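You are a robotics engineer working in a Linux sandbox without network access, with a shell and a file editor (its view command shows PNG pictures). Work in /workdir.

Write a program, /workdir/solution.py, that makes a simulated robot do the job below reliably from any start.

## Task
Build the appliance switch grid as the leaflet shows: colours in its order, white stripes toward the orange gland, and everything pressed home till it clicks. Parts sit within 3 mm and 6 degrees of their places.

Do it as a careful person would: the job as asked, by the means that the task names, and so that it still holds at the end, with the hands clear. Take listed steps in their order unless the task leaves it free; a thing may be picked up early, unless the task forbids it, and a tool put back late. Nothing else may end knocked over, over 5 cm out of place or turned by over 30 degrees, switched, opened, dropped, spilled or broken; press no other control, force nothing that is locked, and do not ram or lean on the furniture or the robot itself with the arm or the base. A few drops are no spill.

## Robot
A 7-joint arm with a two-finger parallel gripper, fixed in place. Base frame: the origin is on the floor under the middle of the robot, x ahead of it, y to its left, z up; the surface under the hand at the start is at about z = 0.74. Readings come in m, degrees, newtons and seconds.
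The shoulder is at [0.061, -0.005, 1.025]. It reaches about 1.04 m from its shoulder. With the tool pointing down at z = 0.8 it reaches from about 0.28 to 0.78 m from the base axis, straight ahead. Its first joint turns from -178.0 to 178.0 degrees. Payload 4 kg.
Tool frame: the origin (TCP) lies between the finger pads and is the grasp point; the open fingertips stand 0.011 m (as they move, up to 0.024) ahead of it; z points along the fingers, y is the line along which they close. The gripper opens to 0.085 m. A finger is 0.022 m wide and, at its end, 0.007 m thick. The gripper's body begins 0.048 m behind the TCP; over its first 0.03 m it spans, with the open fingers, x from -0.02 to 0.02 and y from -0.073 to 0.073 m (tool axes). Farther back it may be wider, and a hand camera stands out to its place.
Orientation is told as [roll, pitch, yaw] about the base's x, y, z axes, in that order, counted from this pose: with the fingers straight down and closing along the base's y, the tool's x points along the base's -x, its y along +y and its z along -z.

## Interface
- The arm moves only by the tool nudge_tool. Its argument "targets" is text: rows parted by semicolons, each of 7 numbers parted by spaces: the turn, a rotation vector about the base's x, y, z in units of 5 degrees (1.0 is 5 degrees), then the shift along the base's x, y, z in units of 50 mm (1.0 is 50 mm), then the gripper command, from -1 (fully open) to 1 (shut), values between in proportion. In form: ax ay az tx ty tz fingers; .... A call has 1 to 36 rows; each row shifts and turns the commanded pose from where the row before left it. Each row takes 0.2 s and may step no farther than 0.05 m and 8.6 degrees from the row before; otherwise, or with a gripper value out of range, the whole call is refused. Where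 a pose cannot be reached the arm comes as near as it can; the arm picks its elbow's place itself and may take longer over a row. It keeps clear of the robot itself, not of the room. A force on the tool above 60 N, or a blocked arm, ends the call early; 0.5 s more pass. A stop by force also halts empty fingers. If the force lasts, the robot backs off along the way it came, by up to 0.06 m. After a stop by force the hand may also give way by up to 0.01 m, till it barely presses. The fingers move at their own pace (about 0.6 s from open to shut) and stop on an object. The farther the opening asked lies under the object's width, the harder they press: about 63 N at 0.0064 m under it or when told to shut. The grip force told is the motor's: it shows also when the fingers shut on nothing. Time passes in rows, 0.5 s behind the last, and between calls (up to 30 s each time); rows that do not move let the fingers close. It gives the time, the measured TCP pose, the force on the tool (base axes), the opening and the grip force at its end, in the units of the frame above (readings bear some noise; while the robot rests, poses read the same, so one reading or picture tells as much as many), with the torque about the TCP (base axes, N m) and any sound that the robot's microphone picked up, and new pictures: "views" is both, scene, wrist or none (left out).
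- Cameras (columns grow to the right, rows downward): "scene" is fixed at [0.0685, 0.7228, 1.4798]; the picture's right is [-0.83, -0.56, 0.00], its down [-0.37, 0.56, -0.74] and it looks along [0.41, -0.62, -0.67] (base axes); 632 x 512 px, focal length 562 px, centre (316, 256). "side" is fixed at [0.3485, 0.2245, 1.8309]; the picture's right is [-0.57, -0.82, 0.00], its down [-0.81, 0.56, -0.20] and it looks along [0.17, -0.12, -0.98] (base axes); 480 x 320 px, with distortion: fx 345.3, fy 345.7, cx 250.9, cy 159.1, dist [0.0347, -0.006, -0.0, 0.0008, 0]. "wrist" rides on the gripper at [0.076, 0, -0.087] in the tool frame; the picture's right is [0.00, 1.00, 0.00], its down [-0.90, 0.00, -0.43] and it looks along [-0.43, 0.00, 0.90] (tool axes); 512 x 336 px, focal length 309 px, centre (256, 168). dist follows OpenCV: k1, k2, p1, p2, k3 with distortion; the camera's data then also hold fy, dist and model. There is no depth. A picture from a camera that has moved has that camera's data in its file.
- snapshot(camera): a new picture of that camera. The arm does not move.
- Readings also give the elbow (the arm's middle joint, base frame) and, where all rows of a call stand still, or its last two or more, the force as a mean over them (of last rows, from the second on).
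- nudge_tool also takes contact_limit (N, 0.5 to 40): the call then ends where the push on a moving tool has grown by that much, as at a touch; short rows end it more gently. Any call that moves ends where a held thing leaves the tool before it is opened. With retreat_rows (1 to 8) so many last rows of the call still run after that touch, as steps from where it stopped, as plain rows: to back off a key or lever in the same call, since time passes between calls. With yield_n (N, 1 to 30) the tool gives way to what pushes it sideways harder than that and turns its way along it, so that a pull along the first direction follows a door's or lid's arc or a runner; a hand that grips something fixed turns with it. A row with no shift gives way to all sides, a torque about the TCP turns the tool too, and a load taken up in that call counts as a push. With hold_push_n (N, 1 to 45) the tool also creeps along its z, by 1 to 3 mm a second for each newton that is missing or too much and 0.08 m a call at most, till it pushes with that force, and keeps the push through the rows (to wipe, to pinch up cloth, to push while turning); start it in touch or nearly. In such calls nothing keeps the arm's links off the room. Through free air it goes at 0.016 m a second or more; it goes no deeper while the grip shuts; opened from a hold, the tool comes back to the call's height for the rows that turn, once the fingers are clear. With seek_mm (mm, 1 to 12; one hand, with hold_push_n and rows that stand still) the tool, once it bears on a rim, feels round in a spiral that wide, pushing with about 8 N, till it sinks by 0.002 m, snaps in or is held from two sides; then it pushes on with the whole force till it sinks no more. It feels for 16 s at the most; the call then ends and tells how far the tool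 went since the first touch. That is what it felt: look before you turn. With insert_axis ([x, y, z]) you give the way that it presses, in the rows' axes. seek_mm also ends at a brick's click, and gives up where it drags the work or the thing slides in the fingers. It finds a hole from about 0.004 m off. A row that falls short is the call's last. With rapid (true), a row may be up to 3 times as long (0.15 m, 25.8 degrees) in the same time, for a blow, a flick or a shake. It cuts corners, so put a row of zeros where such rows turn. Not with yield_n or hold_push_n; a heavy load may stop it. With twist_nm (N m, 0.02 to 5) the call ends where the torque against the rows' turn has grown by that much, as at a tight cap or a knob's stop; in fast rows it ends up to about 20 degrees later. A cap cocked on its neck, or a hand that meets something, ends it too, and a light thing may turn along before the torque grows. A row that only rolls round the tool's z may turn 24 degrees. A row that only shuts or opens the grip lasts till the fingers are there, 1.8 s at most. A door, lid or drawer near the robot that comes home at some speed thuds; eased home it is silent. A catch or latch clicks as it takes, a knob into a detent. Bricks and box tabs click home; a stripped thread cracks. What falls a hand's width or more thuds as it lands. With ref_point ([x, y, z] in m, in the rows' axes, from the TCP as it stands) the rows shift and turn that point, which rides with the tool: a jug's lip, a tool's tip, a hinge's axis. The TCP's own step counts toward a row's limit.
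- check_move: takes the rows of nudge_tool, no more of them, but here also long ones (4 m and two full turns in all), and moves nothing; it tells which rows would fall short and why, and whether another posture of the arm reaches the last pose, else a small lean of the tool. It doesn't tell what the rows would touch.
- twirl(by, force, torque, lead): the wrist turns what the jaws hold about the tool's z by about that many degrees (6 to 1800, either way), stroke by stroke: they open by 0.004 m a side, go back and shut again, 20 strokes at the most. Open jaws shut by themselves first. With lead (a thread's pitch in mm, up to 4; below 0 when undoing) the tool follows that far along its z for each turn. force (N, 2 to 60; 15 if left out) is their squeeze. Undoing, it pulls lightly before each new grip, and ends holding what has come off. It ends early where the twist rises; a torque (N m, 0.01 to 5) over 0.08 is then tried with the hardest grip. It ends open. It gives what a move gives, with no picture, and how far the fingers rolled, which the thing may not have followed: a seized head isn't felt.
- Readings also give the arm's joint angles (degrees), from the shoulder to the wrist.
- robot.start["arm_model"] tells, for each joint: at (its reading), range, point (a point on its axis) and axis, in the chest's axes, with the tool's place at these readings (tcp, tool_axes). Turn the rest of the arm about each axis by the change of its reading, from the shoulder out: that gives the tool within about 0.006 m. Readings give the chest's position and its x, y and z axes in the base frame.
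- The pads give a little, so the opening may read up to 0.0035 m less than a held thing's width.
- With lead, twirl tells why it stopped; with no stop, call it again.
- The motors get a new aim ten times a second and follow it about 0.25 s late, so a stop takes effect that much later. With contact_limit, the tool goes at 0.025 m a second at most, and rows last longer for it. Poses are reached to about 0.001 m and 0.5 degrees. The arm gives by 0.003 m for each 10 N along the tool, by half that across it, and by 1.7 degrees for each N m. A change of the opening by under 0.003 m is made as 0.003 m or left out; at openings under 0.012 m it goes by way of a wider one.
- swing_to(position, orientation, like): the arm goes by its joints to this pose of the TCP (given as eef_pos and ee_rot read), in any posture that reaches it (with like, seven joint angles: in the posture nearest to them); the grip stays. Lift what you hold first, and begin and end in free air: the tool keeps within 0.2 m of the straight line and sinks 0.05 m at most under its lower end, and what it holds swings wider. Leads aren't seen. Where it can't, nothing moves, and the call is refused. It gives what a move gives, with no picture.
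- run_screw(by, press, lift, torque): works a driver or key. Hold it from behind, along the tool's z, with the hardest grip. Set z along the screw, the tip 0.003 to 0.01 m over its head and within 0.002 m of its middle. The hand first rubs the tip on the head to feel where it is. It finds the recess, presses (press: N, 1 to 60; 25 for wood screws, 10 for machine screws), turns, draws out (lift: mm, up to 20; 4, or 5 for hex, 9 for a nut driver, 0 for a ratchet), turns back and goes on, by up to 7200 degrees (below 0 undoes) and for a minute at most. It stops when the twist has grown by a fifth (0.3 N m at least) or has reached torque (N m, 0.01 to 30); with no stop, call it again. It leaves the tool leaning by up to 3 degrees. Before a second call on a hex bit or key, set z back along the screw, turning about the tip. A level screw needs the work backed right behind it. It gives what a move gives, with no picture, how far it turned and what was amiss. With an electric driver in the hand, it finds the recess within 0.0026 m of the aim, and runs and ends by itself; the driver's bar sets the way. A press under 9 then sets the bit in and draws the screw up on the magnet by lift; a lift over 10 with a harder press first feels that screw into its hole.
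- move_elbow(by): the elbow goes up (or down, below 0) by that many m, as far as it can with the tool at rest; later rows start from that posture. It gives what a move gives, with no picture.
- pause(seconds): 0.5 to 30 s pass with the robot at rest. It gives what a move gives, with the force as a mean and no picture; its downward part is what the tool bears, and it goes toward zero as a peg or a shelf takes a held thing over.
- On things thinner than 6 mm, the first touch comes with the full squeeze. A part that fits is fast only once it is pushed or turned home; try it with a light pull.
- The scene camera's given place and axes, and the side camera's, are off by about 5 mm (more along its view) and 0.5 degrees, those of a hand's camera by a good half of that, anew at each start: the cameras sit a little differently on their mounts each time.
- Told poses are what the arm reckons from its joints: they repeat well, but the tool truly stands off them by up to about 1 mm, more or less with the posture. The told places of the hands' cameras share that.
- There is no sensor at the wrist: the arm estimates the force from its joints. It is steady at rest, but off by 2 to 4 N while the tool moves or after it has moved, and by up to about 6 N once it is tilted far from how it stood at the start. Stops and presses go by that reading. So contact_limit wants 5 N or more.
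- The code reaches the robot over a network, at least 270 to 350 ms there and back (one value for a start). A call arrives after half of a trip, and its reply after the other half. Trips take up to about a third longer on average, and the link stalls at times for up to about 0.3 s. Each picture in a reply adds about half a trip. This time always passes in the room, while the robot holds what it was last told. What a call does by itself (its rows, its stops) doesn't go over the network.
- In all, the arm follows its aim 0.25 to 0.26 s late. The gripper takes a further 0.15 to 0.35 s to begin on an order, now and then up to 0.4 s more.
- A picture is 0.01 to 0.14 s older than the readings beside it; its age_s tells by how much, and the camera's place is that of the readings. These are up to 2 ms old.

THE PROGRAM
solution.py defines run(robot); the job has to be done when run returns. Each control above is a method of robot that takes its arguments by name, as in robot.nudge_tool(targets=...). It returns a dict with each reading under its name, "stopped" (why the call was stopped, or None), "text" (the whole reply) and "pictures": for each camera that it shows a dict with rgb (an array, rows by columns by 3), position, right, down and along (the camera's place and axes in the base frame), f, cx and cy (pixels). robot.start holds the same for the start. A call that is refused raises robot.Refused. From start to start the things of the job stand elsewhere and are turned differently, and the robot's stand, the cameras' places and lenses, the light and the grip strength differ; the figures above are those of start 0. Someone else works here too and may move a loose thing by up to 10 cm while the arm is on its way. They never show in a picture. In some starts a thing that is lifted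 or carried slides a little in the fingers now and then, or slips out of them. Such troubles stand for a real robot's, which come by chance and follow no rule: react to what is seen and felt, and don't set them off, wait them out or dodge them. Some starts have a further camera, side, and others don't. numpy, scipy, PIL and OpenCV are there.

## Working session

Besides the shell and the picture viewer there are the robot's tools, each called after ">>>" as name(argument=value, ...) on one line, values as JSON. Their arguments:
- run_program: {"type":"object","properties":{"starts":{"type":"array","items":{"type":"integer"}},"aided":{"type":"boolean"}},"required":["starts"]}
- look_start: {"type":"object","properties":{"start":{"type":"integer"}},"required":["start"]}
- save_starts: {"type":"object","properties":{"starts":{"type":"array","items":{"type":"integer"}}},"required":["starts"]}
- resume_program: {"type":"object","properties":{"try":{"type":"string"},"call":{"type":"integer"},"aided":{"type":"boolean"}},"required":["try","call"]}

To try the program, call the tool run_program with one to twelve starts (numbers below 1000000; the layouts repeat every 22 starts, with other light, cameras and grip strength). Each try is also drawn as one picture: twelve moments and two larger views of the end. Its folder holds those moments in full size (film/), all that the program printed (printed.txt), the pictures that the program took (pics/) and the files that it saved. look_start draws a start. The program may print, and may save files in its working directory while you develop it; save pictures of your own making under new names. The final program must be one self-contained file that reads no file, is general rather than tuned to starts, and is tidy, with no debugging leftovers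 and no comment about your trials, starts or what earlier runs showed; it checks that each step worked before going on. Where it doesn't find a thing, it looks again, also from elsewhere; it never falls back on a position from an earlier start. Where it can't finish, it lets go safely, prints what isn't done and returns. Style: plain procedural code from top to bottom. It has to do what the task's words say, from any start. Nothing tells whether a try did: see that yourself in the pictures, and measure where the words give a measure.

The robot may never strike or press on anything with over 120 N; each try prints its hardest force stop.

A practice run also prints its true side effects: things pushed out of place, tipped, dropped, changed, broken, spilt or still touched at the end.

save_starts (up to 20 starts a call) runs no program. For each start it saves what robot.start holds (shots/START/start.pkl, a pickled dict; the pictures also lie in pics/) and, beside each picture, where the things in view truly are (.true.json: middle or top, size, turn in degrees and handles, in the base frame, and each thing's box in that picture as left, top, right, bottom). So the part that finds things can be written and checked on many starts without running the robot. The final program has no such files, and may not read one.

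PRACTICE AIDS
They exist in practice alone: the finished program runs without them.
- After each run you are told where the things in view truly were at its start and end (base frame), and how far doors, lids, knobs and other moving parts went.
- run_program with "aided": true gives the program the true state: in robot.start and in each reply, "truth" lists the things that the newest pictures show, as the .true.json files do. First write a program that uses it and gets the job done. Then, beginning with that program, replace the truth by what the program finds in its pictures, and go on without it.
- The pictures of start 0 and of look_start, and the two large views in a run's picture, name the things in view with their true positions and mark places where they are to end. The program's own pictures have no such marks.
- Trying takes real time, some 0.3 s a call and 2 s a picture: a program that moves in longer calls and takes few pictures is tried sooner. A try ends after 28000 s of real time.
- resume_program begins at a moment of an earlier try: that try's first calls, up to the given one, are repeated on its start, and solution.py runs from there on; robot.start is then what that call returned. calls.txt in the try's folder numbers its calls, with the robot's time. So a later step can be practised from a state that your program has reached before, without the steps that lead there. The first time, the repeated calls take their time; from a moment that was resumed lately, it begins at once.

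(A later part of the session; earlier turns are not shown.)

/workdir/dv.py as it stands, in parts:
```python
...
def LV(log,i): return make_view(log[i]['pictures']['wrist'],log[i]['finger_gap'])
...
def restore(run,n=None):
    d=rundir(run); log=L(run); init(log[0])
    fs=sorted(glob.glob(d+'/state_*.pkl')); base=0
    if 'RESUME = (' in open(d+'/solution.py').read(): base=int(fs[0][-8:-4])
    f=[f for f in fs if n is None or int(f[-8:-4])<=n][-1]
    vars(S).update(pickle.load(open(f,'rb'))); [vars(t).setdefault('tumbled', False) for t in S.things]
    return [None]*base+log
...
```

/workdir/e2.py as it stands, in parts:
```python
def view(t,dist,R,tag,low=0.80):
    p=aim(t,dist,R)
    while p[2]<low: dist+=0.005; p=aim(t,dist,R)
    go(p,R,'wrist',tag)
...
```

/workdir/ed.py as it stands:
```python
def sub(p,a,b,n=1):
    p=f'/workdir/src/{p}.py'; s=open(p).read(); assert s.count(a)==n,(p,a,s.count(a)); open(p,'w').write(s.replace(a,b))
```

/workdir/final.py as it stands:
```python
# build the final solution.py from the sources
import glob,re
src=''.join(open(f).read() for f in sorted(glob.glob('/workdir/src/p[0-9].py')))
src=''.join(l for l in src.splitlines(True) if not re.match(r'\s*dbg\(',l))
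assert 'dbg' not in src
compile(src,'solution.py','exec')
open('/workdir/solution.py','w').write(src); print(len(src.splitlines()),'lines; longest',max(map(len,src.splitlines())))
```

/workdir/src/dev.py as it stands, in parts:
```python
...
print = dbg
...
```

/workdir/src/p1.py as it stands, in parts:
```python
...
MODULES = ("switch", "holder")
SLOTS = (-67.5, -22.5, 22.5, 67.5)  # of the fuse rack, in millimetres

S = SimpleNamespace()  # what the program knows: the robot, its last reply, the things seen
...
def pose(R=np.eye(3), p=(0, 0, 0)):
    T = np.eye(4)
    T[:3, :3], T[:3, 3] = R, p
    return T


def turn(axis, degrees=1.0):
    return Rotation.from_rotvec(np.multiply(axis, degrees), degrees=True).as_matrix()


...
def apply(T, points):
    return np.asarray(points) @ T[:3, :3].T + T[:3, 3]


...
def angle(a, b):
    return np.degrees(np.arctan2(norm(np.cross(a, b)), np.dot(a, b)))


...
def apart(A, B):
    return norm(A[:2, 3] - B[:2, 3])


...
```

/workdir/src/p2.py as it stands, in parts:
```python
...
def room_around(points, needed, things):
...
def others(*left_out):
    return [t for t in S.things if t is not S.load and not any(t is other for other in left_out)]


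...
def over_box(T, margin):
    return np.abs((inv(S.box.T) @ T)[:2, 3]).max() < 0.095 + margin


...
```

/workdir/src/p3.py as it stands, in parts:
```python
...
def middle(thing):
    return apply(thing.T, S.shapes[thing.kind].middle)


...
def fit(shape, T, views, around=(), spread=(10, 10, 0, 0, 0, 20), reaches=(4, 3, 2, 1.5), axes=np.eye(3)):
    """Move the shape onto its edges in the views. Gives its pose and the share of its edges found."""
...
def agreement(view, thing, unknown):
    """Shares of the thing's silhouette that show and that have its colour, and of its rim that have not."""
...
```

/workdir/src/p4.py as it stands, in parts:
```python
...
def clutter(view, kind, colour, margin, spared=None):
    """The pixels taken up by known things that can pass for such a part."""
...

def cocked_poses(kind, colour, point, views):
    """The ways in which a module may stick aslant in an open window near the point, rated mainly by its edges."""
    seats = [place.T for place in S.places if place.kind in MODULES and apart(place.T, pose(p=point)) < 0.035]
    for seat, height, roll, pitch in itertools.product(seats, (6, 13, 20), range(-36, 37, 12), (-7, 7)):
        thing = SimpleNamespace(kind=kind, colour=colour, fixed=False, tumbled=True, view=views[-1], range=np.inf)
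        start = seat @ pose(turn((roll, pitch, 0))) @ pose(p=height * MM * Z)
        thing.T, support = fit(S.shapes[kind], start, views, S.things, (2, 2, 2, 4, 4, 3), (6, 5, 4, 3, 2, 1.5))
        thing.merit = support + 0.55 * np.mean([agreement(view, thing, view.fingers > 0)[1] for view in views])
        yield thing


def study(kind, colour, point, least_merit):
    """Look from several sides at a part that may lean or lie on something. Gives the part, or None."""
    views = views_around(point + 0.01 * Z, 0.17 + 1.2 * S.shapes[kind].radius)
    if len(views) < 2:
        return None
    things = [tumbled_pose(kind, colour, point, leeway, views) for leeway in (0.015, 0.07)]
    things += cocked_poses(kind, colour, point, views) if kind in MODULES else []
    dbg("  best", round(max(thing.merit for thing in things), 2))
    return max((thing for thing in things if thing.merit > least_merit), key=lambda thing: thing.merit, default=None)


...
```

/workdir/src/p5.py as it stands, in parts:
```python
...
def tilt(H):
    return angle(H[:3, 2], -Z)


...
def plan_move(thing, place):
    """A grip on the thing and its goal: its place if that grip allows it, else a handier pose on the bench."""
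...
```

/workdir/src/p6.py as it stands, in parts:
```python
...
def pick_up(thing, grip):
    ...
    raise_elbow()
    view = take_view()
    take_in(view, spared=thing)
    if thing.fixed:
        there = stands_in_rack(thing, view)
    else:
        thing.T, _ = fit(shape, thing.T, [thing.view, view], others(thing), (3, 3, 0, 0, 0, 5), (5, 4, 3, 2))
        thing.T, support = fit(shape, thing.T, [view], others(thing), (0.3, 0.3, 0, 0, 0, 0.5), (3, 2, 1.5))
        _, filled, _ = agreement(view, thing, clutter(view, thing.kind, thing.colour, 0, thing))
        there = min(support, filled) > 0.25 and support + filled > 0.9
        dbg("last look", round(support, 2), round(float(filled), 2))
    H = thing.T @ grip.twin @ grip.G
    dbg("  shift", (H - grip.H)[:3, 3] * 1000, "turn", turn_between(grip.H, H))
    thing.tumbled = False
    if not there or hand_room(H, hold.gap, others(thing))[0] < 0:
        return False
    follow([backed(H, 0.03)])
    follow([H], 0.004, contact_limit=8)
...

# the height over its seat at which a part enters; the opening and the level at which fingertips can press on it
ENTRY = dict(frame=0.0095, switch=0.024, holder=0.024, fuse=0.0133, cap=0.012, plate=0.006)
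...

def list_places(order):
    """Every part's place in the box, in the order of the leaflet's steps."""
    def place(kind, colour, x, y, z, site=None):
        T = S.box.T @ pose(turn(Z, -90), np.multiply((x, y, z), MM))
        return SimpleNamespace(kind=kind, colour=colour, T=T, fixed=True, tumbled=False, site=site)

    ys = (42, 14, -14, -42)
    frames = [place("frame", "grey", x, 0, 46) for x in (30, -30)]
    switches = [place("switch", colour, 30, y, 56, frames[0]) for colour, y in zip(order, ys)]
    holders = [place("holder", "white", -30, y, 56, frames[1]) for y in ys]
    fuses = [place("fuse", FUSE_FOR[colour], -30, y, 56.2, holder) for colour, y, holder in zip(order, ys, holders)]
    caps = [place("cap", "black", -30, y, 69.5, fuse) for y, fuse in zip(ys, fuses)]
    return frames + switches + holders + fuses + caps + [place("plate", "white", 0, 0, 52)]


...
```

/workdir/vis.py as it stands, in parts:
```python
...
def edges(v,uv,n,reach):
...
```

View /workdir/v/a.png

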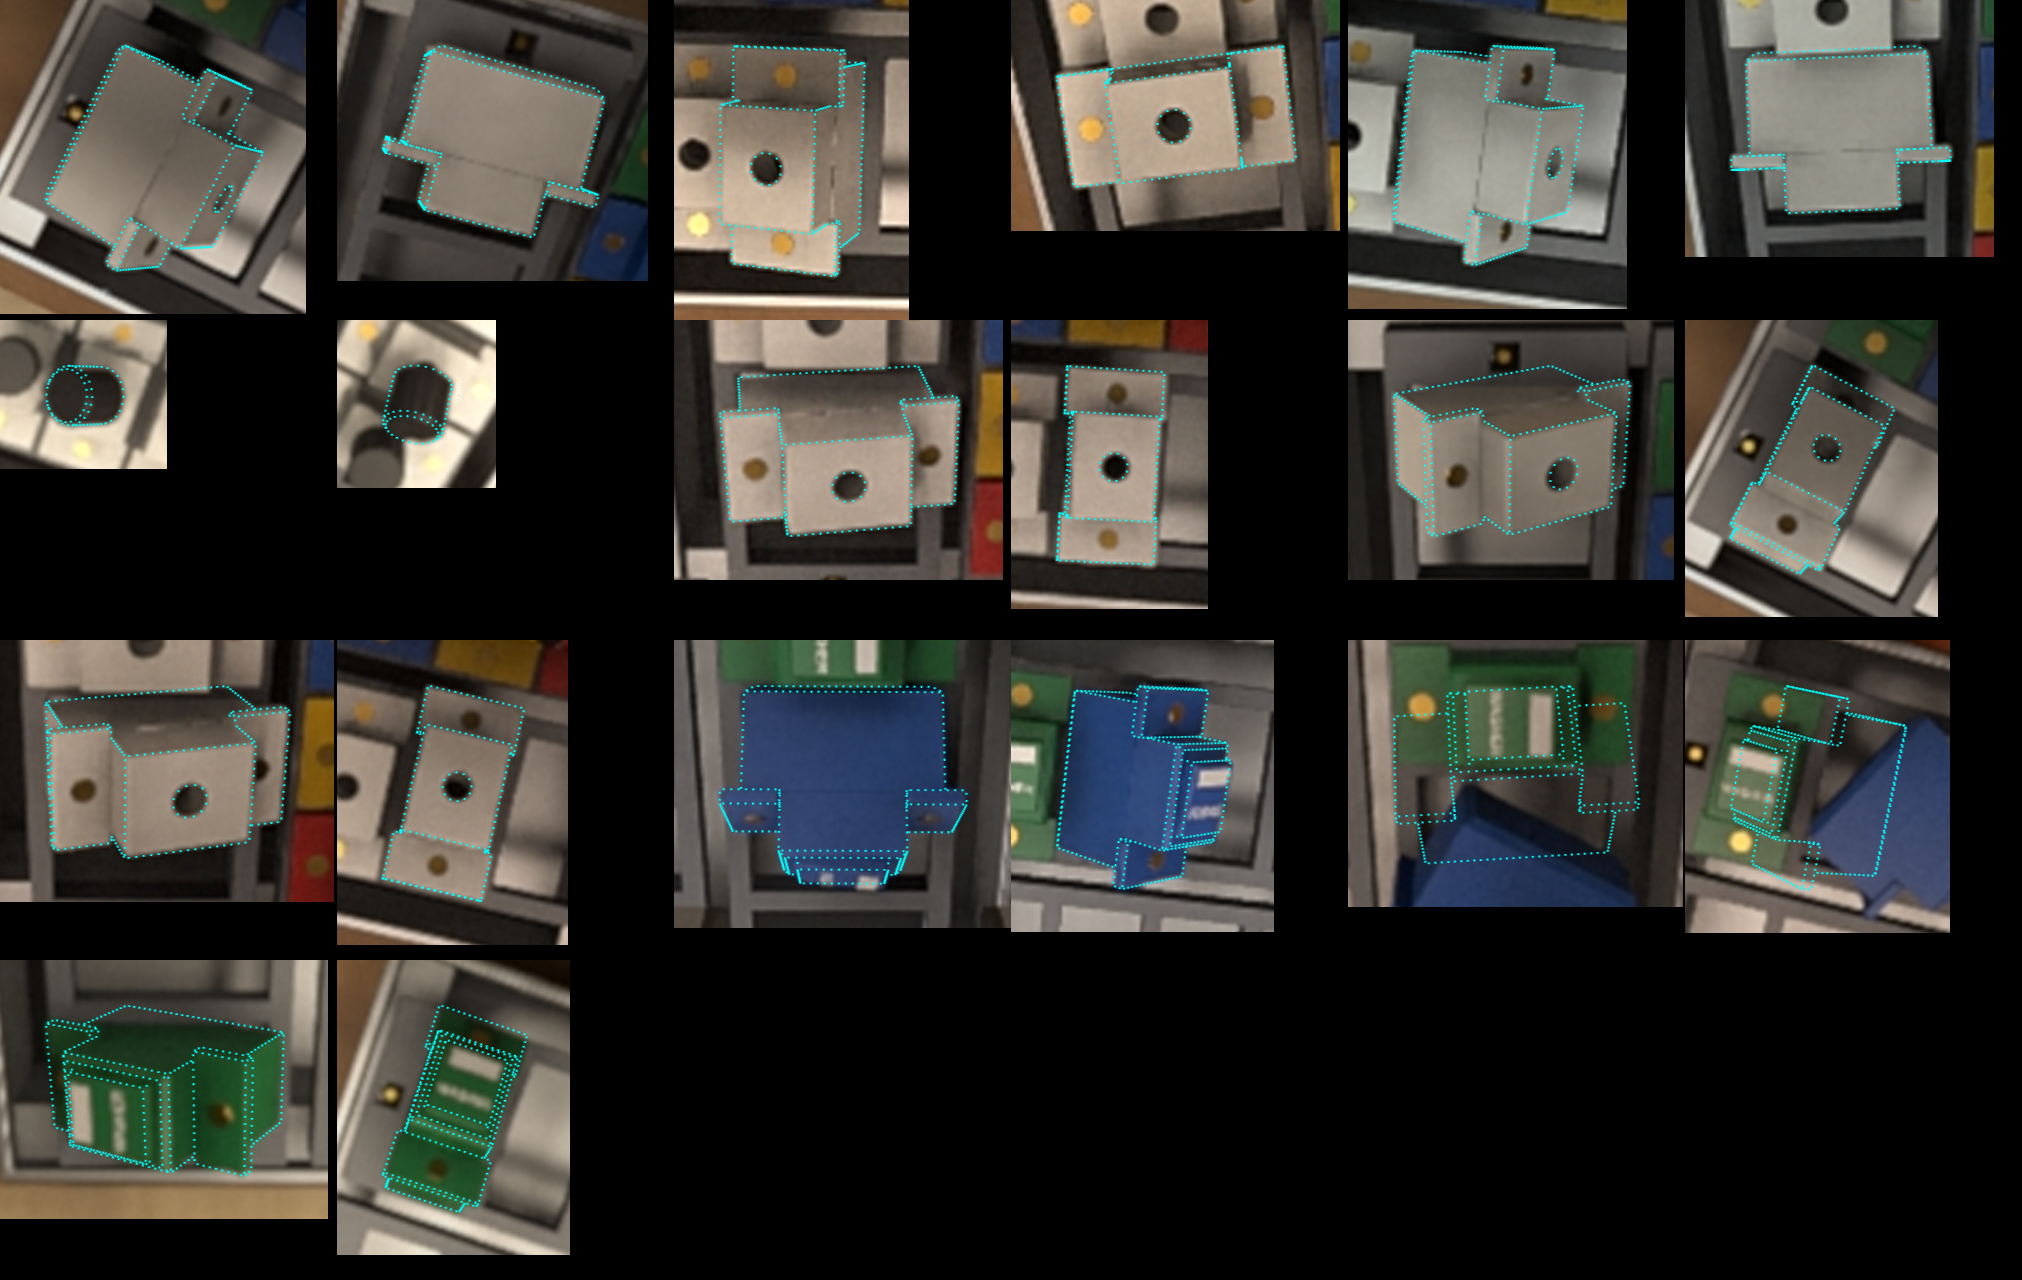

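```bash
cd /workdir && python3 - <<'EOF'
from ed import sub
import re
s=open('src/p4.py').read()
a=s.index('def cocked_poses'); b=s.index('def study(')
s=s[:a]+'''def cocked_poses(kind, colour, point, views):
    """Poses in which a module or a cap may stick aslant on an open seat near the point, rated mainly by its edges."""
    shape, rng = S.shapes[kind], np.random.default_rng(0)
    takes = {"switch": MODULES, "holder": MODULES, "cap": ["cap"]}.get(kind, ())
    places = [place for place in S.places if place.kind in takes and apart(place.T, pose(p=point)) < 0.035]
    for place, k in itertools.product(places, range(150)):
        R = place.T[:3, :3] @ turn(rng.normal(size=3) * (25 * (k % 3 != 0), 30 * (k % 3 != 1), 0))
        shift = rng.uniform(0.3, 1) * Z + rng.uniform(0, 0.6) * R[:, 2] * (1, 1, 0)
        start = pose(R, middle(place) + ENTRY[kind] * shift - R @ shape.middle)
        thing = SimpleNamespace(kind=kind, colour=colour, fixed=False, tumbled=True, view=views[-1], range=np.inf)
        thing.T, thing.merit = fit(shape, start, views, S.things, (3, 3, 3, 8, 8, 4), (7, 6, 5, 4, 3, 2, 1.5))
        if thing.merit > 0.5 and room_around(apply(thing.T, shape.points), 0, others(place.site)) > -0.002:
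            thing.merit += 0.5 * np.mean([agreement(view, thing, view.fingers > 0)[1] for view in views])
            yield thing


'''+s[b:]
open('src/p4.py','w').write(s)
sub('p4','''    things += cocked_poses(kind, colour, point, views) if kind in MODULES else []
''','''    things += cocked_poses(kind, colour, point, views)
''')
sub('p6','''        _, filled, _ = agreement(view, thing, clutter(view, thing.kind, thing.colour, 0, thing))
''','''        unknown = view.fingers > 0 if over_box(thing.T, -0.02) else clutter(view, thing.kind, thing.colour, 0, thing)
        _, filled, _ = agreement(view, thing, unknown)
''')
# constants used by several sections go to the top
s=open('src/p6.py').read()
blk=s[s.index('# the height over its seat'):s.index('def list_places')]
s=s.replace(blk,'')
open('src/p6.py','w').write(s)
sub('p1','''SLOTS = (-67.5, -22.5, 22.5, 67.5)  # of the fuse rack, in millimetres
''','''SLOTS = (-67.5, -22.5, 22.5, 67.5)  # of the fuse rack, in millimetres
'''+blk.rstrip('\n')+'\n')
EOF
sed -n 17,36p src/p1.py; sed -n '/the job$/,+5p' src/p6.py
cat > e7.py <<'EOF'
from dv import *
cases=(('43.64',313,(321,324,327)),('43.69',376,(384,386,389)),('43.66',454,(462,464,467)),('43.68',699,(707,709,711)),('42.21',415,(418,421)),('42.64',347,(350,353)))
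for run,c,ids in cases:
    log=restore(run,c); pl=S.places[0]
    views=[LV(log,i) for i in ids]
    t=time.time(); r=list(cocked_poses(pl.kind,pl.colour,pl.T[:3,3],views)); b=max(r,key=lambda t:t.merit); print(run,len(r),round(time.time()-t),round(b.merit,2),middle(b))
    S.things.append(b); t=time.time(); g,goal=plan_move(b,pl); print('   ',g and (round(g.cost,1),round(tilt(g.H)),g.hold.width),goal is None or round(angle(goal[:3,2],Z)),round(time.time()-t))
EOF
python3 e7.py
```

```text
MM = 0.001
X, Y, Z = np.eye(3)
TOOL_DOWN = np.diag([-1.0, 1.0, -1.0])
FULL_OPENING = 0.085
APPROACH = 0.045  # the hand takes its last look from this far behind a grip
ROUND = ("fuse", "cap")
MODULES = ("switch", "holder")
SLOTS = (-67.5, -22.5, 22.5, 67.5)  # of the fuse rack, in millimetres
# the height over its seat at which a part enters; the opening and the level at which fingertips can press on it
ENTRY = dict(frame=0.0095, switch=0.024, holder=0.024, fuse=0.0133, cap=0.012, plate=0.006)
PRESS_ON = dict(frame=(0.0494, 0.01), switch=(0.031, 0.003), holder=(0.031, 0.003), fuse=(0, 0.0253), cap=(0, 0.0154),
                plate=(0, 0.016))
FUSE_FOR = dict(green="brown", blue="brown", yellow="black", red="red")

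S = SimpleNamespace()  # what the program knows: the robot, its last reply, the things seen


class Stuck(Exception):
    """The job cannot go on; the message says why."""

# ---------------------------------------------------------------- the job

def list_places(order):
    """Every part's place in the box, in the order of the leaflet's steps."""
    def place(kind, colour, x, y, z, site=None):
        T = S.box.T @ pose(turn(Z, -90), np.multiply((x, y, z), MM))
43.64 8 17 1.2 [0.5393 0.237  0.8048]
    (np.float64(1.5), 36, 0.026000000000000002) 0 1
43.69 21 18 1.25 [0.5403 0.0188 0.8078]
    (np.float64(1.0), 20, 0.026000000000000002) True 0
43.66 9 18 1.28 [0.5415 0.0582 0.8049]
    (np.float64(4.4), 58, 0.026000000000000002) True 0
43.68 40 11 1.14 [0.5387 0.1707 0.8208]
    (np.float64(2.4), 38, 0.0166) True 0
42.21 42 12 1.22 [0.542  0.0357 0.8087]
    (np.float64(0.2), 9, 0.026000000000000002) True 0
42.64 7 12 1.2 [0.5412 0.2423 0.8029]
    (np.float64(1.1), 6, 0.021500000000000002) 0 1
```

```bash
cd /workdir && python3 final.py && python3 lint.py; wc -l solution.py; ls runs | tail -20
```

```text
2055 lines; longest 124
undefined in lathe sides
undefined in lathe at
attrs only stored []
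2055 solution.py
041_start56
041_start58
041_start59
041_start60
041_start61
041_start63
041_start77
041_start79
042_start21
042_start64
042_start65
042_start66
042_start67
042_start68
043_start21
043_start64
043_start66
043_start67
043_start68
043_start69
```

```bash
cd /workdir && cat solution.py | sed -n 1,520p
```

```text
"""Build the appliance switch grid: frames, switches, fuse holders, fuses, caps, cover plate.

Parts are found by fitting their edges in the hand camera's pictures. Poses are 4 x 4
matrices in the base frame, in metres; the shapes of the parts are written in millimetres.
"""
import contextlib
import functools
import itertools
from types import SimpleNamespace

import cv2
import numpy as np
from numpy.linalg import inv, norm
from scipy.spatial import ConvexHull
from scipy.spatial.transform import Rotation

MM = 0.001
X, Y, Z = np.eye(3)
TOOL_DOWN = np.diag([-1.0, 1.0, -1.0])
FULL_OPENING = 0.085
APPROACH = 0.045  # the hand takes its last look from this far behind a grip
ROUND = ("fuse", "cap")
MODULES = ("switch", "holder")
SLOTS = (-67.5, -22.5, 22.5, 67.5)  # of the fuse rack, in millimetres
# the height over its seat at which a part enters; the opening and the level at which fingertips can press on it
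ENTRY = dict(frame=0.0095, switch=0.024, holder=0.024, fuse=0.0133, cap=0.012, plate=0.006)
PRESS_ON = dict(frame=(0.0494, 0.01), switch=(0.031, 0.003), holder=(0.031, 0.003), fuse=(0, 0.0253), cap=(0, 0.0154),
                plate=(0, 0.016))
FUSE_FOR = dict(green="brown", blue="brown", yellow="black", red="red")

S = SimpleNamespace()  # what the program knows: the robot, its last reply, the things seen


class Stuck(Exception):
    """The job cannot go on; the message says why."""


class Dropped(Exception):
    """The held part has left the fingers."""


# ---------------------------------------------------------------- poses

def pose(R=np.eye(3), p=(0, 0, 0)):
    T = np.eye(4)
    T[:3, :3], T[:3, 3] = R, p
    return T


def turn(axis, degrees=1.0):
    return Rotation.from_rotvec(np.multiply(axis, degrees), degrees=True).as_matrix()


def turn_between(A, B):
    """Rotation vector, in degrees about the base's axes, that takes pose A to pose B."""
    return Rotation.from_matrix(B[:3, :3] @ A[:3, :3].T).as_rotvec(degrees=True)


def moved(T, shift=(0, 0, 0), spin=(0, 0, 0)):
    return pose(turn(spin) @ T[:3, :3], T[:3, 3] + shift)


def apply(T, points):
    return np.asarray(points) @ T[:3, :3].T + T[:3, 3]


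def heading(v):
    return np.degrees(np.arctan2(v[1], v[0]))


def angle(a, b):
    return np.degrees(np.arctan2(norm(np.cross(a, b)), np.dot(a, b)))


def wrapped(degrees):
    return (degrees + 180) % 360 - 180


def apart(A, B):
    return norm(A[:2, 3] - B[:2, 3])


# ---------------------------------------------------------------- shapes: unions of convex solids

def block(xs, ys, zs):
    return np.array([[x, y, z] for x in xs for y in ys for z in zs], float)


def stack(*levels):
    """A centred solid from (half x, half y, z) levels."""
    return np.vstack([block((-x, x), (-y, y), (z,)) for x, y, z in levels])


def lathe(*levels, at=(0, 0), sides=24):
    """A round solid from (radius, z) levels."""
    a = np.arange(sides) * 2 * np.pi / sides
    return np.vstack([np.c_[at[0] + r * np.cos(a), at[1] + r * np.sin(a), np.full(sides, z)] for r, z in levels])


def four_windows(half_length, half_window, ys, zs):
    """The bars and ends around a row of four windows."""
    ends = [-half_length] + [x + s * half_window for x in (-42, -14, 14, 42) for s in (-1, 1)] + [half_length]
    return [block(ends[k:k + 2], ys, zs) for k in range(0, 10, 2)]


def distance_to(shape, points):
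    """How far points (in the shape's frame) lie outside it, or a little less; negative inside."""
    heights = points @ shape.planes[:, :3].T + shape.planes[:, 3]
    return np.maximum.reduceat(heights, shape.first, axis=1).min(axis=1)


def make_shape(solids, spacing):
    """Face planes of the solids, and points along the edges that show on their union."""
    solids = [solid * MM for solid in solids]
    planes, rows = [], []
    for solid in solids:
        hull = ConvexHull(solid)
        planes.append(hull.equations[np.unique(hull.equations.round(5) + 0.0, axis=0, return_index=True)[1]])
        for face, corners in enumerate(hull.simplices):
            for k, other in enumerate(hull.neighbors[face]):
                n1, n2 = hull.equations[face, :3], hull.equations[other, :3]
                if other > face and n1 @ n2 < 0.9999:
                    a, b = solid[np.delete(corners, k)]
                    count = max(1, int(norm(b - a) / MM / spacing))
                    rows += [[a + (b - a) * (i + 0.5) / count, (b - a) / norm(b - a), n1, n2] for i in range(count)]
    corners = np.vstack(solids)
    shape = SimpleNamespace(solids=solids, corners=corners, planes=np.vstack(planes),
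                            first=np.cumsum([0] + [len(p) for p in planes[:-1]]),
                            middle=(corners.min(0) + corners.max(0)) / 2, radius=norm(np.ptp(corners, axis=0)) / 2)
    points, along, n1, n2 = np.array(rows).transpose(1, 0, 2)
    cos = (n1 * n2).sum(1, keepdims=True)
    a, b = [(u - cos * v) / np.maximum(1 - cos ** 2, 0.3) * 0.1 * MM for u, v in ((n1, n2), (n2, n1))]
    shows = sum(distance_to(shape, points + probe) < 0 for probe in (a - b, b - a, a + b)) % 2 == 0
    shape.points, shape.along, shape.n1, shape.n2 = points[shows], along[shows], n1[shows], n2[shows]
    shape.sharp = cos[shows, 0] < 0.9
    return shape


def make_shapes():
    """The kit. The box's gland points along its x; a row of modules runs along a frame's x."""
    both = (-1, 1)
    box = [stack((95, 95, 0), (95, 95, 12)), stack((69.5, 69.5, 12), (69.5, 69.5, 15)),
           lathe((10, 72.5), (10, 93), at=(30, 0), sides=16)[:, ::-1]]
    frame = four_windows(56.7, 11.5, (-21.75, 21.75), (0, 10))
    plate = [stack((73.5, 16, 13), (73.5, 16, 16))]
    flanges = []
    for s in both:
        box += [block((s * 69.5, s * 72.5), (-72.5, 72.5), (12, 51.8)),
                block((-69.5, 69.5), (s * 69.5, s * 72.5), (12, 51.8)),
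                block((-69.5, 69.5), (s * 54.9, s * 69.5), (12, 46))]
        box += [lathe((2.4, 46), (2.4, 54), (1.3, 55.5), at=(s * 30, t * 60), sides=12) for t in both]
        box += [lathe((3.8, 12), (3.8, 13), at=(s * 84, t * 84), sides=12) for t in both]
        frame += [block((-66, 66), (s * 21.75, s * 27), (0, 10)), block((s * 63.3, s * 66), (-21.75, 21.75), (0, 10))]
        frame += [block((s * 56.7, s * 63.3), (t * 3.4, t * 21.75), (0, 10)) for t in both]
        plate += four_windows(73.5, 11.35, (s * 16, s * 44), (13, 16))
        plate += [block((-73.5, 73.5), (s * 44, s * 73.5), (13, 16)),
                  block((s * 70.5, s * 73.5), (-73.5, 73.5), (0, 13)),
                  block((-70.5, 70.5), (s * 70.5, s * 73.5), (0, 13))]
        flanges.append(block((-12.55, 12.55), (s * 13, s * 25.05), (0, 3)))
    body = stack((8.8, 19, -24), (10.75, 21, -22), (10.75, 21, 0))
    switch = [body, *flanges, stack((10.75, 13, 0), (10.75, 13, 12.3), (9.5, 11.8, 13.5)),
              stack((8.25, 9.25, 13), (8.25, 9.25, 15.7))]
    holder = [body, *flanges, stack((10.75, 13.1, 0), (10.75, 13.1, 13.5)), lathe((3.6, 13.2), (3.6, 13.65), sides=12)]
    rack = [stack((90, 14, 0), (90, 14, 9.5))] + [lathe((3.8, 9), (3.8, 10.3), at=(s * 83, 0), sides=12) for s in both]
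    return dict(box=make_shape(box, 4), frame=make_shape(frame, 3), plate=make_shape(plate, 4),
                switch=make_shape(switch, 1.5), holder=make_shape(holder, 1.5), rack=make_shape(rack, 3),
                fuse=make_shape([lathe((3.1, 0), (3.1, 25.3))], 1.5),
                cap=make_shape([lathe((8.3, 0), (8.3, 14.3), (7.4, 15.4))], 1.5),
                stand=make_shape([block((-90, 90), (s * 29, s * 41), (0, 24.5)) for s in both], 8),
                leaflet=make_shape([block((-212, 212), (0, 305), (-2, 0))], 8),
                foot=make_shape([block((-212, 212), (0, 193), (0, 2))], 8))


def tip_ahead(gap):
    """How far the fingertips stand ahead of the TCP at this opening."""
    return np.sqrt(0.05715 ** 2 - (gap / 2 - 0.0055) ** 2) - 0.033


def finger_pads(gap):
    h, tip = gap / 2 / MM, tip_ahead(gap) / MM
    side = [(11, -37.5), (11, -3), (10.1, -0.9), (8, 0)]
    return [np.vstack([block((-x, x), (s * h, s * (h + 6.6)), (tip + z,)) for x, z in side]) for s in (-1, 1)]


def finger_links(gap):
    h, tip = gap / 2 / MM, tip_ahead(gap) / MM
    solids = []
    for s in (-1, 1):
        solids += [np.vstack([block((-7, 7), (s * (h + 6), s * (h + out)), (tip - back,))
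                              for out, back in ((10.5, 4.5), (14, 11), (15, 37))]),
                   np.vstack([block((-14, 14), (s * h, s * (h + 16)), (tip - 34,)),
                              block((-20, 20), (s * h, s * (h + 30)), (tip - 48,)),
                              block((-20, 20), (s * 5, s * (64 + h / 4.7)), (-52, -80))])]
    return solids


def hand_body():
    """Palm, wrist and the two cameras that stand out on the tool's +x side."""
    return [lathe((44, -78), (44, -150), (50, -170), (50, -340), sides=16),
            block((30, 105), (-25, 25), (-125, -76)), block((30, 85), (-48, 48), (-200, -150))]


# ---------------------------------------------------------------- the arm's reach

def read_arm(start):
    model = start["arm_model"]
    points = np.array(model["point"])
    chest = pose(np.array(start["chest axes"]).T, start["chest position"])
    S.shoulder = apply(chest, [points[0, 0], points[0, 1], points[1, 2]])
    S.upper_arm, S.forearm = norm(points[3] - points[1]), norm(points[5] - points[3])
    S.wrist_length = norm(model["tcp"] - points[5])
    S.joint_range = np.array(model["range"], float)
    S.joint_range[4] = -130, 130  # stay on one side of the wrist's straight position
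    S.joint_range[5, 0] = 5


def joints_for(T):
    """Joint angles that reach T with the elbow up, and the degrees to spare at the tightest joint."""
    wrist = T[:3, 3] - S.wrist_length * T[:3, 2] - S.shoulder
    a, b, c = S.upper_arm, S.forearm, norm(wrist)
    bend = np.arccos(np.clip((c * c - a * a - b * b) / (2 * a * b), -1, 1))
    lean = np.arctan2(norm(wrist[:2]), wrist[2]) - np.arctan2(b * np.sin(bend), a + b * np.cos(bend))
    q1, q2, q4 = heading(wrist), np.degrees(lean), np.degrees(bend)
    R = (turn(Z, q1) @ turn(Y, q2 + q4)).T @ T[:3, :3]
    q = np.array([q1, q2, 0, q4, -heading(R[:, 2]), angle(R[:, 2], Z), heading([R[2, 0], R[2, 1]])])
    spare = np.minimum(q - S.joint_range[:, 0], S.joint_range[:, 1] - q)
    spare[3] = min(spare[3], q4 - 14)
    return q, spare.min()


def pose_at(q):
    upper = turn(Z, q[0]) @ turn(Y, q[1])
    fore = upper @ turn(Z, -q[2]) @ turn(Y, q[3])
    R = fore @ turn(Z, -q[4]) @ turn(Y, q[5]) @ turn(Z, 180 - q[6])
    return pose(R, S.shoulder + S.upper_arm * upper[:, 2] + S.forearm * fore[:, 2] + S.wrist_length * R[:, 2])


def spare_reach(*poses):
    return min(joints_for(T)[1] for T in poses)


# ---------------------------------------------------------------- room around the hand

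def hand_points(gap):
    """Points on the hand at this opening, each with the room that it needs around it."""
    key = round(gap / MM / 2)
    if key not in S.hand_cache:
        gap = key * 2 * MM
        groups = [(finger_pads(gap), 4, 0), (finger_links(gap)[::2], 6, 0), (finger_links(gap)[1::2], 10, 3),
                  (hand_body(), 16, 8)]
        clouds = [(make_shape(solids, spacing).points, room) for solids, spacing, room in groups]
        S.hand_cache[key] = (np.vstack([c for c, _ in clouds]),
                             np.concatenate([np.full(len(c), room * MM) for c, room in clouds]))
    return S.hand_cache[key]


def room_around(points, needed, things):
    room = np.full(len(points), 0.1)
    for thing in things:
        shape = S.shapes[thing.kind]
        local = apply(inv(thing.T), points)
        near = norm(local - shape.middle, axis=1) < shape.radius + 0.04
        if near.any():
            room[near] = np.minimum(room[near], distance_to(shape, local[near]))
    return (room - needed).min()


def hand_room(H, gap, things, load=None):
    """The room between the hand at H (with its load) and the things, and its height over the bench."""
    points, needed = hand_points(gap)
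    if load is not None:
        extra = apply(load.held, S.shapes[load.kind].points[::4])
        points, needed = np.vstack([points, extra]), np.r_[needed, np.zeros(len(extra))]
    points = apply(H, points)
    return room_around(points, needed, things), (points[:, 2] - needed).min() - S.bench


def others(*left_out):
    return [t for t in S.things if t is not S.load and not any(t is other for other in left_out)]


# ---------------------------------------------------------------- moving

def told_pose():
    R = Rotation.from_euler("xyz", S.reply["ee_rot"], degrees=True).as_matrix()
    return pose(R @ TOOL_DOWN, S.reply["eef_pos"])


def hand():
    """Where the middle between the fingers is, in the frame of the camera's pictures."""
    return moved(told_pose(), S.bias) @ S.hand_offset


def force():
    return np.array(S.reply.get("mean force") or S.reply["wrist_force"])


def line(A, B, step=0.045):
    shift, spin = B[:3, 3] - A[:3, 3], turn_between(A, B)
    count = int(max(norm(shift) / step, norm(spin) / 7.5)) + 1
    return [moved(A, shift * k / count, spin * k / count) for k in range(1, count + 1)]


def send(steps, **options):
    """Move the commanded pose by these (turn, shift) steps."""
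    rows = [" ".join(f"{v:.5f}" for v in (*spin / 5, *shift / 0.05, S.fingers)) for spin, shift in steps]
    S.reply = S.robot.nudge_tool(targets=";".join(rows), **options)
    S.clicks += "heard: snap" in S.reply["text"]
    if S.load is not None and (opening() < 0.002 or "left the tool" in S.reply["text"]):
        S.aim = hand()
        raise Dropped


def nudge(poses, **options):
    """Send the hand through the poses. Tells whether it got to the last one."""
    if S.load is not None:
        S.load.trail.append([T[:3, 3] for T in [S.aim] + poses])
    send([(turn_between(A, B), (B - A)[:3, 3]) for A, B in zip([S.aim] + poses, poses)], **options)
    last, now = poses[-1], hand()
    arrived = not S.reply["stopped"] and norm((now - last)[:3, 3]) < 0.004 and norm(turn_between(last, now)) < 2
    S.aim = last if arrived else now
    return arrived


def follow(waypoints, step=0.045, **options):
    poses = [T for A, B in zip([S.aim] + waypoints, waypoints) for T in line(A, B, step)]
    return all(nudge(poses[k:k + 36], **options) for k in range(0, len(poses), 36))


def finger_command(gap):
    return float(np.clip(1 - 2 * gap / FULL_OPENING, -1, 1))


def set_opening(gap):
    S.fingers = finger_command(gap)
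    nudge([S.aim])


def opening():
    return S.reply["finger_gap"]


def over_box(T, margin):
    return np.abs((inv(S.box.T) @ T)[:2, 3]).max() < 0.095 + margin


def pulled_in(T, radius):
    out = (T[:3, 3] - S.shoulder) * (1, 1, 0)
    return moved(T, -out * max(0, 1 - radius / norm(out)))


def upright(H):
    """The nearest pose with the fingers straight down."""
    return moved(H, spin=Rotation.align_vectors([-Z], [H[:3, 2]])[0].as_rotvec(degrees=True))


def ways(start, goal):
    """Lists of waypoints from the start to the goal. With a load, the hand is best turned while upright."""
    if S.load is not None:
        for radius in (2, 0.56, 0.44, 0.36):
            out, back = upright(pulled_in(start, radius)), upright(pulled_in(goal, radius))
            way = [start, *line(start, out), back, *line(back, goal)]
            if spare_reach(*way[1:-1]) > -2:
                yield way, 0.02 * (radius < 1)
    yield [start, goal], 0
    for radius in (0.56, 0.44, 0.36):
        out, back = pulled_in(start, radius), pulled_in(goal, radius)
        for bends in ([out], [back], [out, back]):
            if spare_reach(*bends) > 0:
                yield [start, *bends, goal], 0.02 * len(bends)


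def route(goal):
    """Waypoints to the goal along which the hand and its load stay clear, or None.

    A load is carried around the box, and with the fingers side by side rather than one over the other.
    """
    start, things = S.aim, others()
    shun_box = S.load is not None and not over_box(start, 0) and not over_box(goal, 0)
    best = 0.6, None
    for way, cost in ways(start, goal):
        qs = [joints_for(T)[0] for T in way]
        qs[0][6] = S.reply["joint angles"][6] + wrapped(qs[0][6] - S.reply["joint angles"][6])
        path = [start]
        for qa, qb, B in zip(qs, qs[1:], way[1:]):
            count = int(np.abs((qb - qa) * (2, 2, 0, 2, 1, 1, 1)).max() / 7) + 1
            path += [pose_at(qa + (qb - qa) * k / count) for k in range(1, count)] + [B]
        if S.load is not None:
            cost += 0.3 * (max(abs(T[2, 1]) for T in path) - abs(start[2, 1]))
            cost += 0.12 * (shun_box and any(over_box(T, 0.01) for T in path))
        if cost > best[0]:
            continue
        heights = []
        for T in path:
            for rise in np.arange(0, 0.3, 0.01):
                room, height = hand_room(moved(T, rise * Z), opening(), things, S.load)
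                if room > 0.015 and height > 0.044:
                    break
            heights.append(T[2, 3] + rise)
        rises = [max(heights[max(0, k - 1):k + 2]) - T[2, 3] for k, T in enumerate(path)]
        path = [moved(T, rise * Z) for T, rise in zip(path, rises)]
        cost += max(rises) + (max(rises) > 0.28) + any(joints_for(T)[0][3] < 8 for T in path)
        if cost < best[0]:
            best = cost, path + [goal]
        if cost < 0.11:
            break
    return best[1]


def raise_elbow():
    """The elbow drifts sideways as the hand turns; bring it back up."""
    before = 180
    while 25 < abs(S.reply["joint angles"][2]) < before - 3 and wrist_bend() > 0:
        before = abs(S.reply["joint angles"][2])
        with contextlib.suppress(S.robot.Refused):
            S.reply = S.robot.move_elbow(by=0.2)


def wrist_bend():
    return S.reply["joint angles"][5]


def unwind():
    """Rise into free air and swing back to the plain posture, arm first and wrist last, a little at a time."""
    follow([moved(S.aim, 0.08 * Z), moved(S.aim, 0.2 * Z)])
    now = S.reply["joint angles"]
    plain = [heading(S.aim[:3, 3] - S.shoulder), 15, 0, 85, 0, 40, 0]
    for q in [*np.linspace(now, plain[:4] + now[4:], 4)[1:], *np.linspace(plain[:4] + now[4:], plain, 6)[1:]]:
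        T = pose_at(q)
        if min(hand_room(T, opening(), others(), S.load)) < 0.04:
            break
        angles = Rotation.from_matrix(T[:3, :3] @ TOOL_DOWN).as_euler("xyz", degrees=True)
        with contextlib.suppress(S.robot.Refused):
            S.reply = S.robot.swing_to(position=T[:3, 3].tolist(), orientation=angles.tolist(), like=q.tolist())
    S.aim = hand()


def travel(goal):
    """Go to the goal through free air. Tells whether the hand got there."""
    for attempt in range(4):
        if wrist_bend() < 0 or spare_reach(S.aim) < -5 or attempt == 3:
            unwind()
        path = route(goal)
        if path is None:
            return False
        if follow(path) and (wrist_bend() > -20 or attempt > 0):
            return True
        raise_elbow()
    return False


# ---------------------------------------------------------------- pictures

def camera_place(picture):
    R = Rotation.from_matrix(np.c_[picture["right"], picture["down"], picture["along"]]).as_matrix()
    return pose(R, picture["position"])


def make_view(picture, gap):
    view = SimpleNamespace(told=camera_place(picture), rgb=picture["rgb"].astype("f4"), gap=gap, f=picture["f"],
                           centre=np.array([picture["cx"], picture["cy"]]) - 0.5)
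    place_view(view)
    return view


def place_view(view):
    """Set the camera's and the hand's pose, and mark the pixels that the fingers cover."""
    view.T = view.told @ S.camera_fix
    view.hand = view.told @ inv(S.mount) @ S.hand_offset
    pads, links = ([solid * MM for solid in part(view.gap)] for part in (finger_pads, finger_links))
    view.fingers = grown(silhouette(view, pads, view.hand), 1) | grown(silhouette(view, links, view.hand), 4)
    view.colours = None


def learn_mount(picture):
    """From all pictures so far: the camera's told place on the hand, and the bias of the hand's readings."""
    R = camera_place(picture)[:3, :3] @ S.mount[:3, :3].T
    S.sightings.append(np.c_[R, np.eye(3), np.subtract(picture["position"], S.reply["eef_pos"])])
    rows = np.vstack(S.sightings + [0.25 * np.eye(3, 7, 3)])
    S.mount[:3, 3], S.bias = np.linalg.lstsq(rows[:, :6], rows[:, 6], rcond=None)[0].reshape(2, 3)


def take_view():
    """A picture from the hand at rest in free air. Later moves count from the pose that it shows."""
    picture = S.robot.snapshot(camera="wrist")["pictures"]["wrist"]
    learn_mount(picture)
    view = make_view(picture, opening())
    S.aim = view.hand
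    return view


def project(view, points):
    Q = (points - view.T[:3, 3]) @ view.T[:3, :3]
    return Q[..., :2] / np.maximum(Q[..., 2:], 0.005) * view.f + view.centre


def on_level(view, pixels, z):
    x = (np.asarray(pixels) - view.centre) / view.f
    rays = np.concatenate([x, np.ones_like(x[..., :1])], axis=-1) @ view.T[:3, :3].T
    return view.T[:3, 3] + rays * (z - view.T[2, 3]) / np.minimum(rays[..., 2:], -0.01)


def sample(image, pixels):
    return cv2.remap(image, pixels.astype("f4"), None, cv2.INTER_LINEAR, borderMode=cv2.BORDER_REPLICATE)


def fill(size, polygons):
    mask = np.zeros(size, "u1")
    for polygon in polygons:
        cv2.fillConvexPoly(mask, cv2.convexHull((polygon * 16).astype("i4")), 1, cv2.LINE_8, 4)
    return mask


def silhouette(view, solids, T):
    return fill(view.rgb.shape[:2], [project(view, apply(T, solid)) for solid in solids])


def grown(mask, pixels):
    return cv2.dilate(mask, cv2.getStructuringElement(cv2.MORPH_ELLIPSE, (2 * pixels + 1,) * 2))
```

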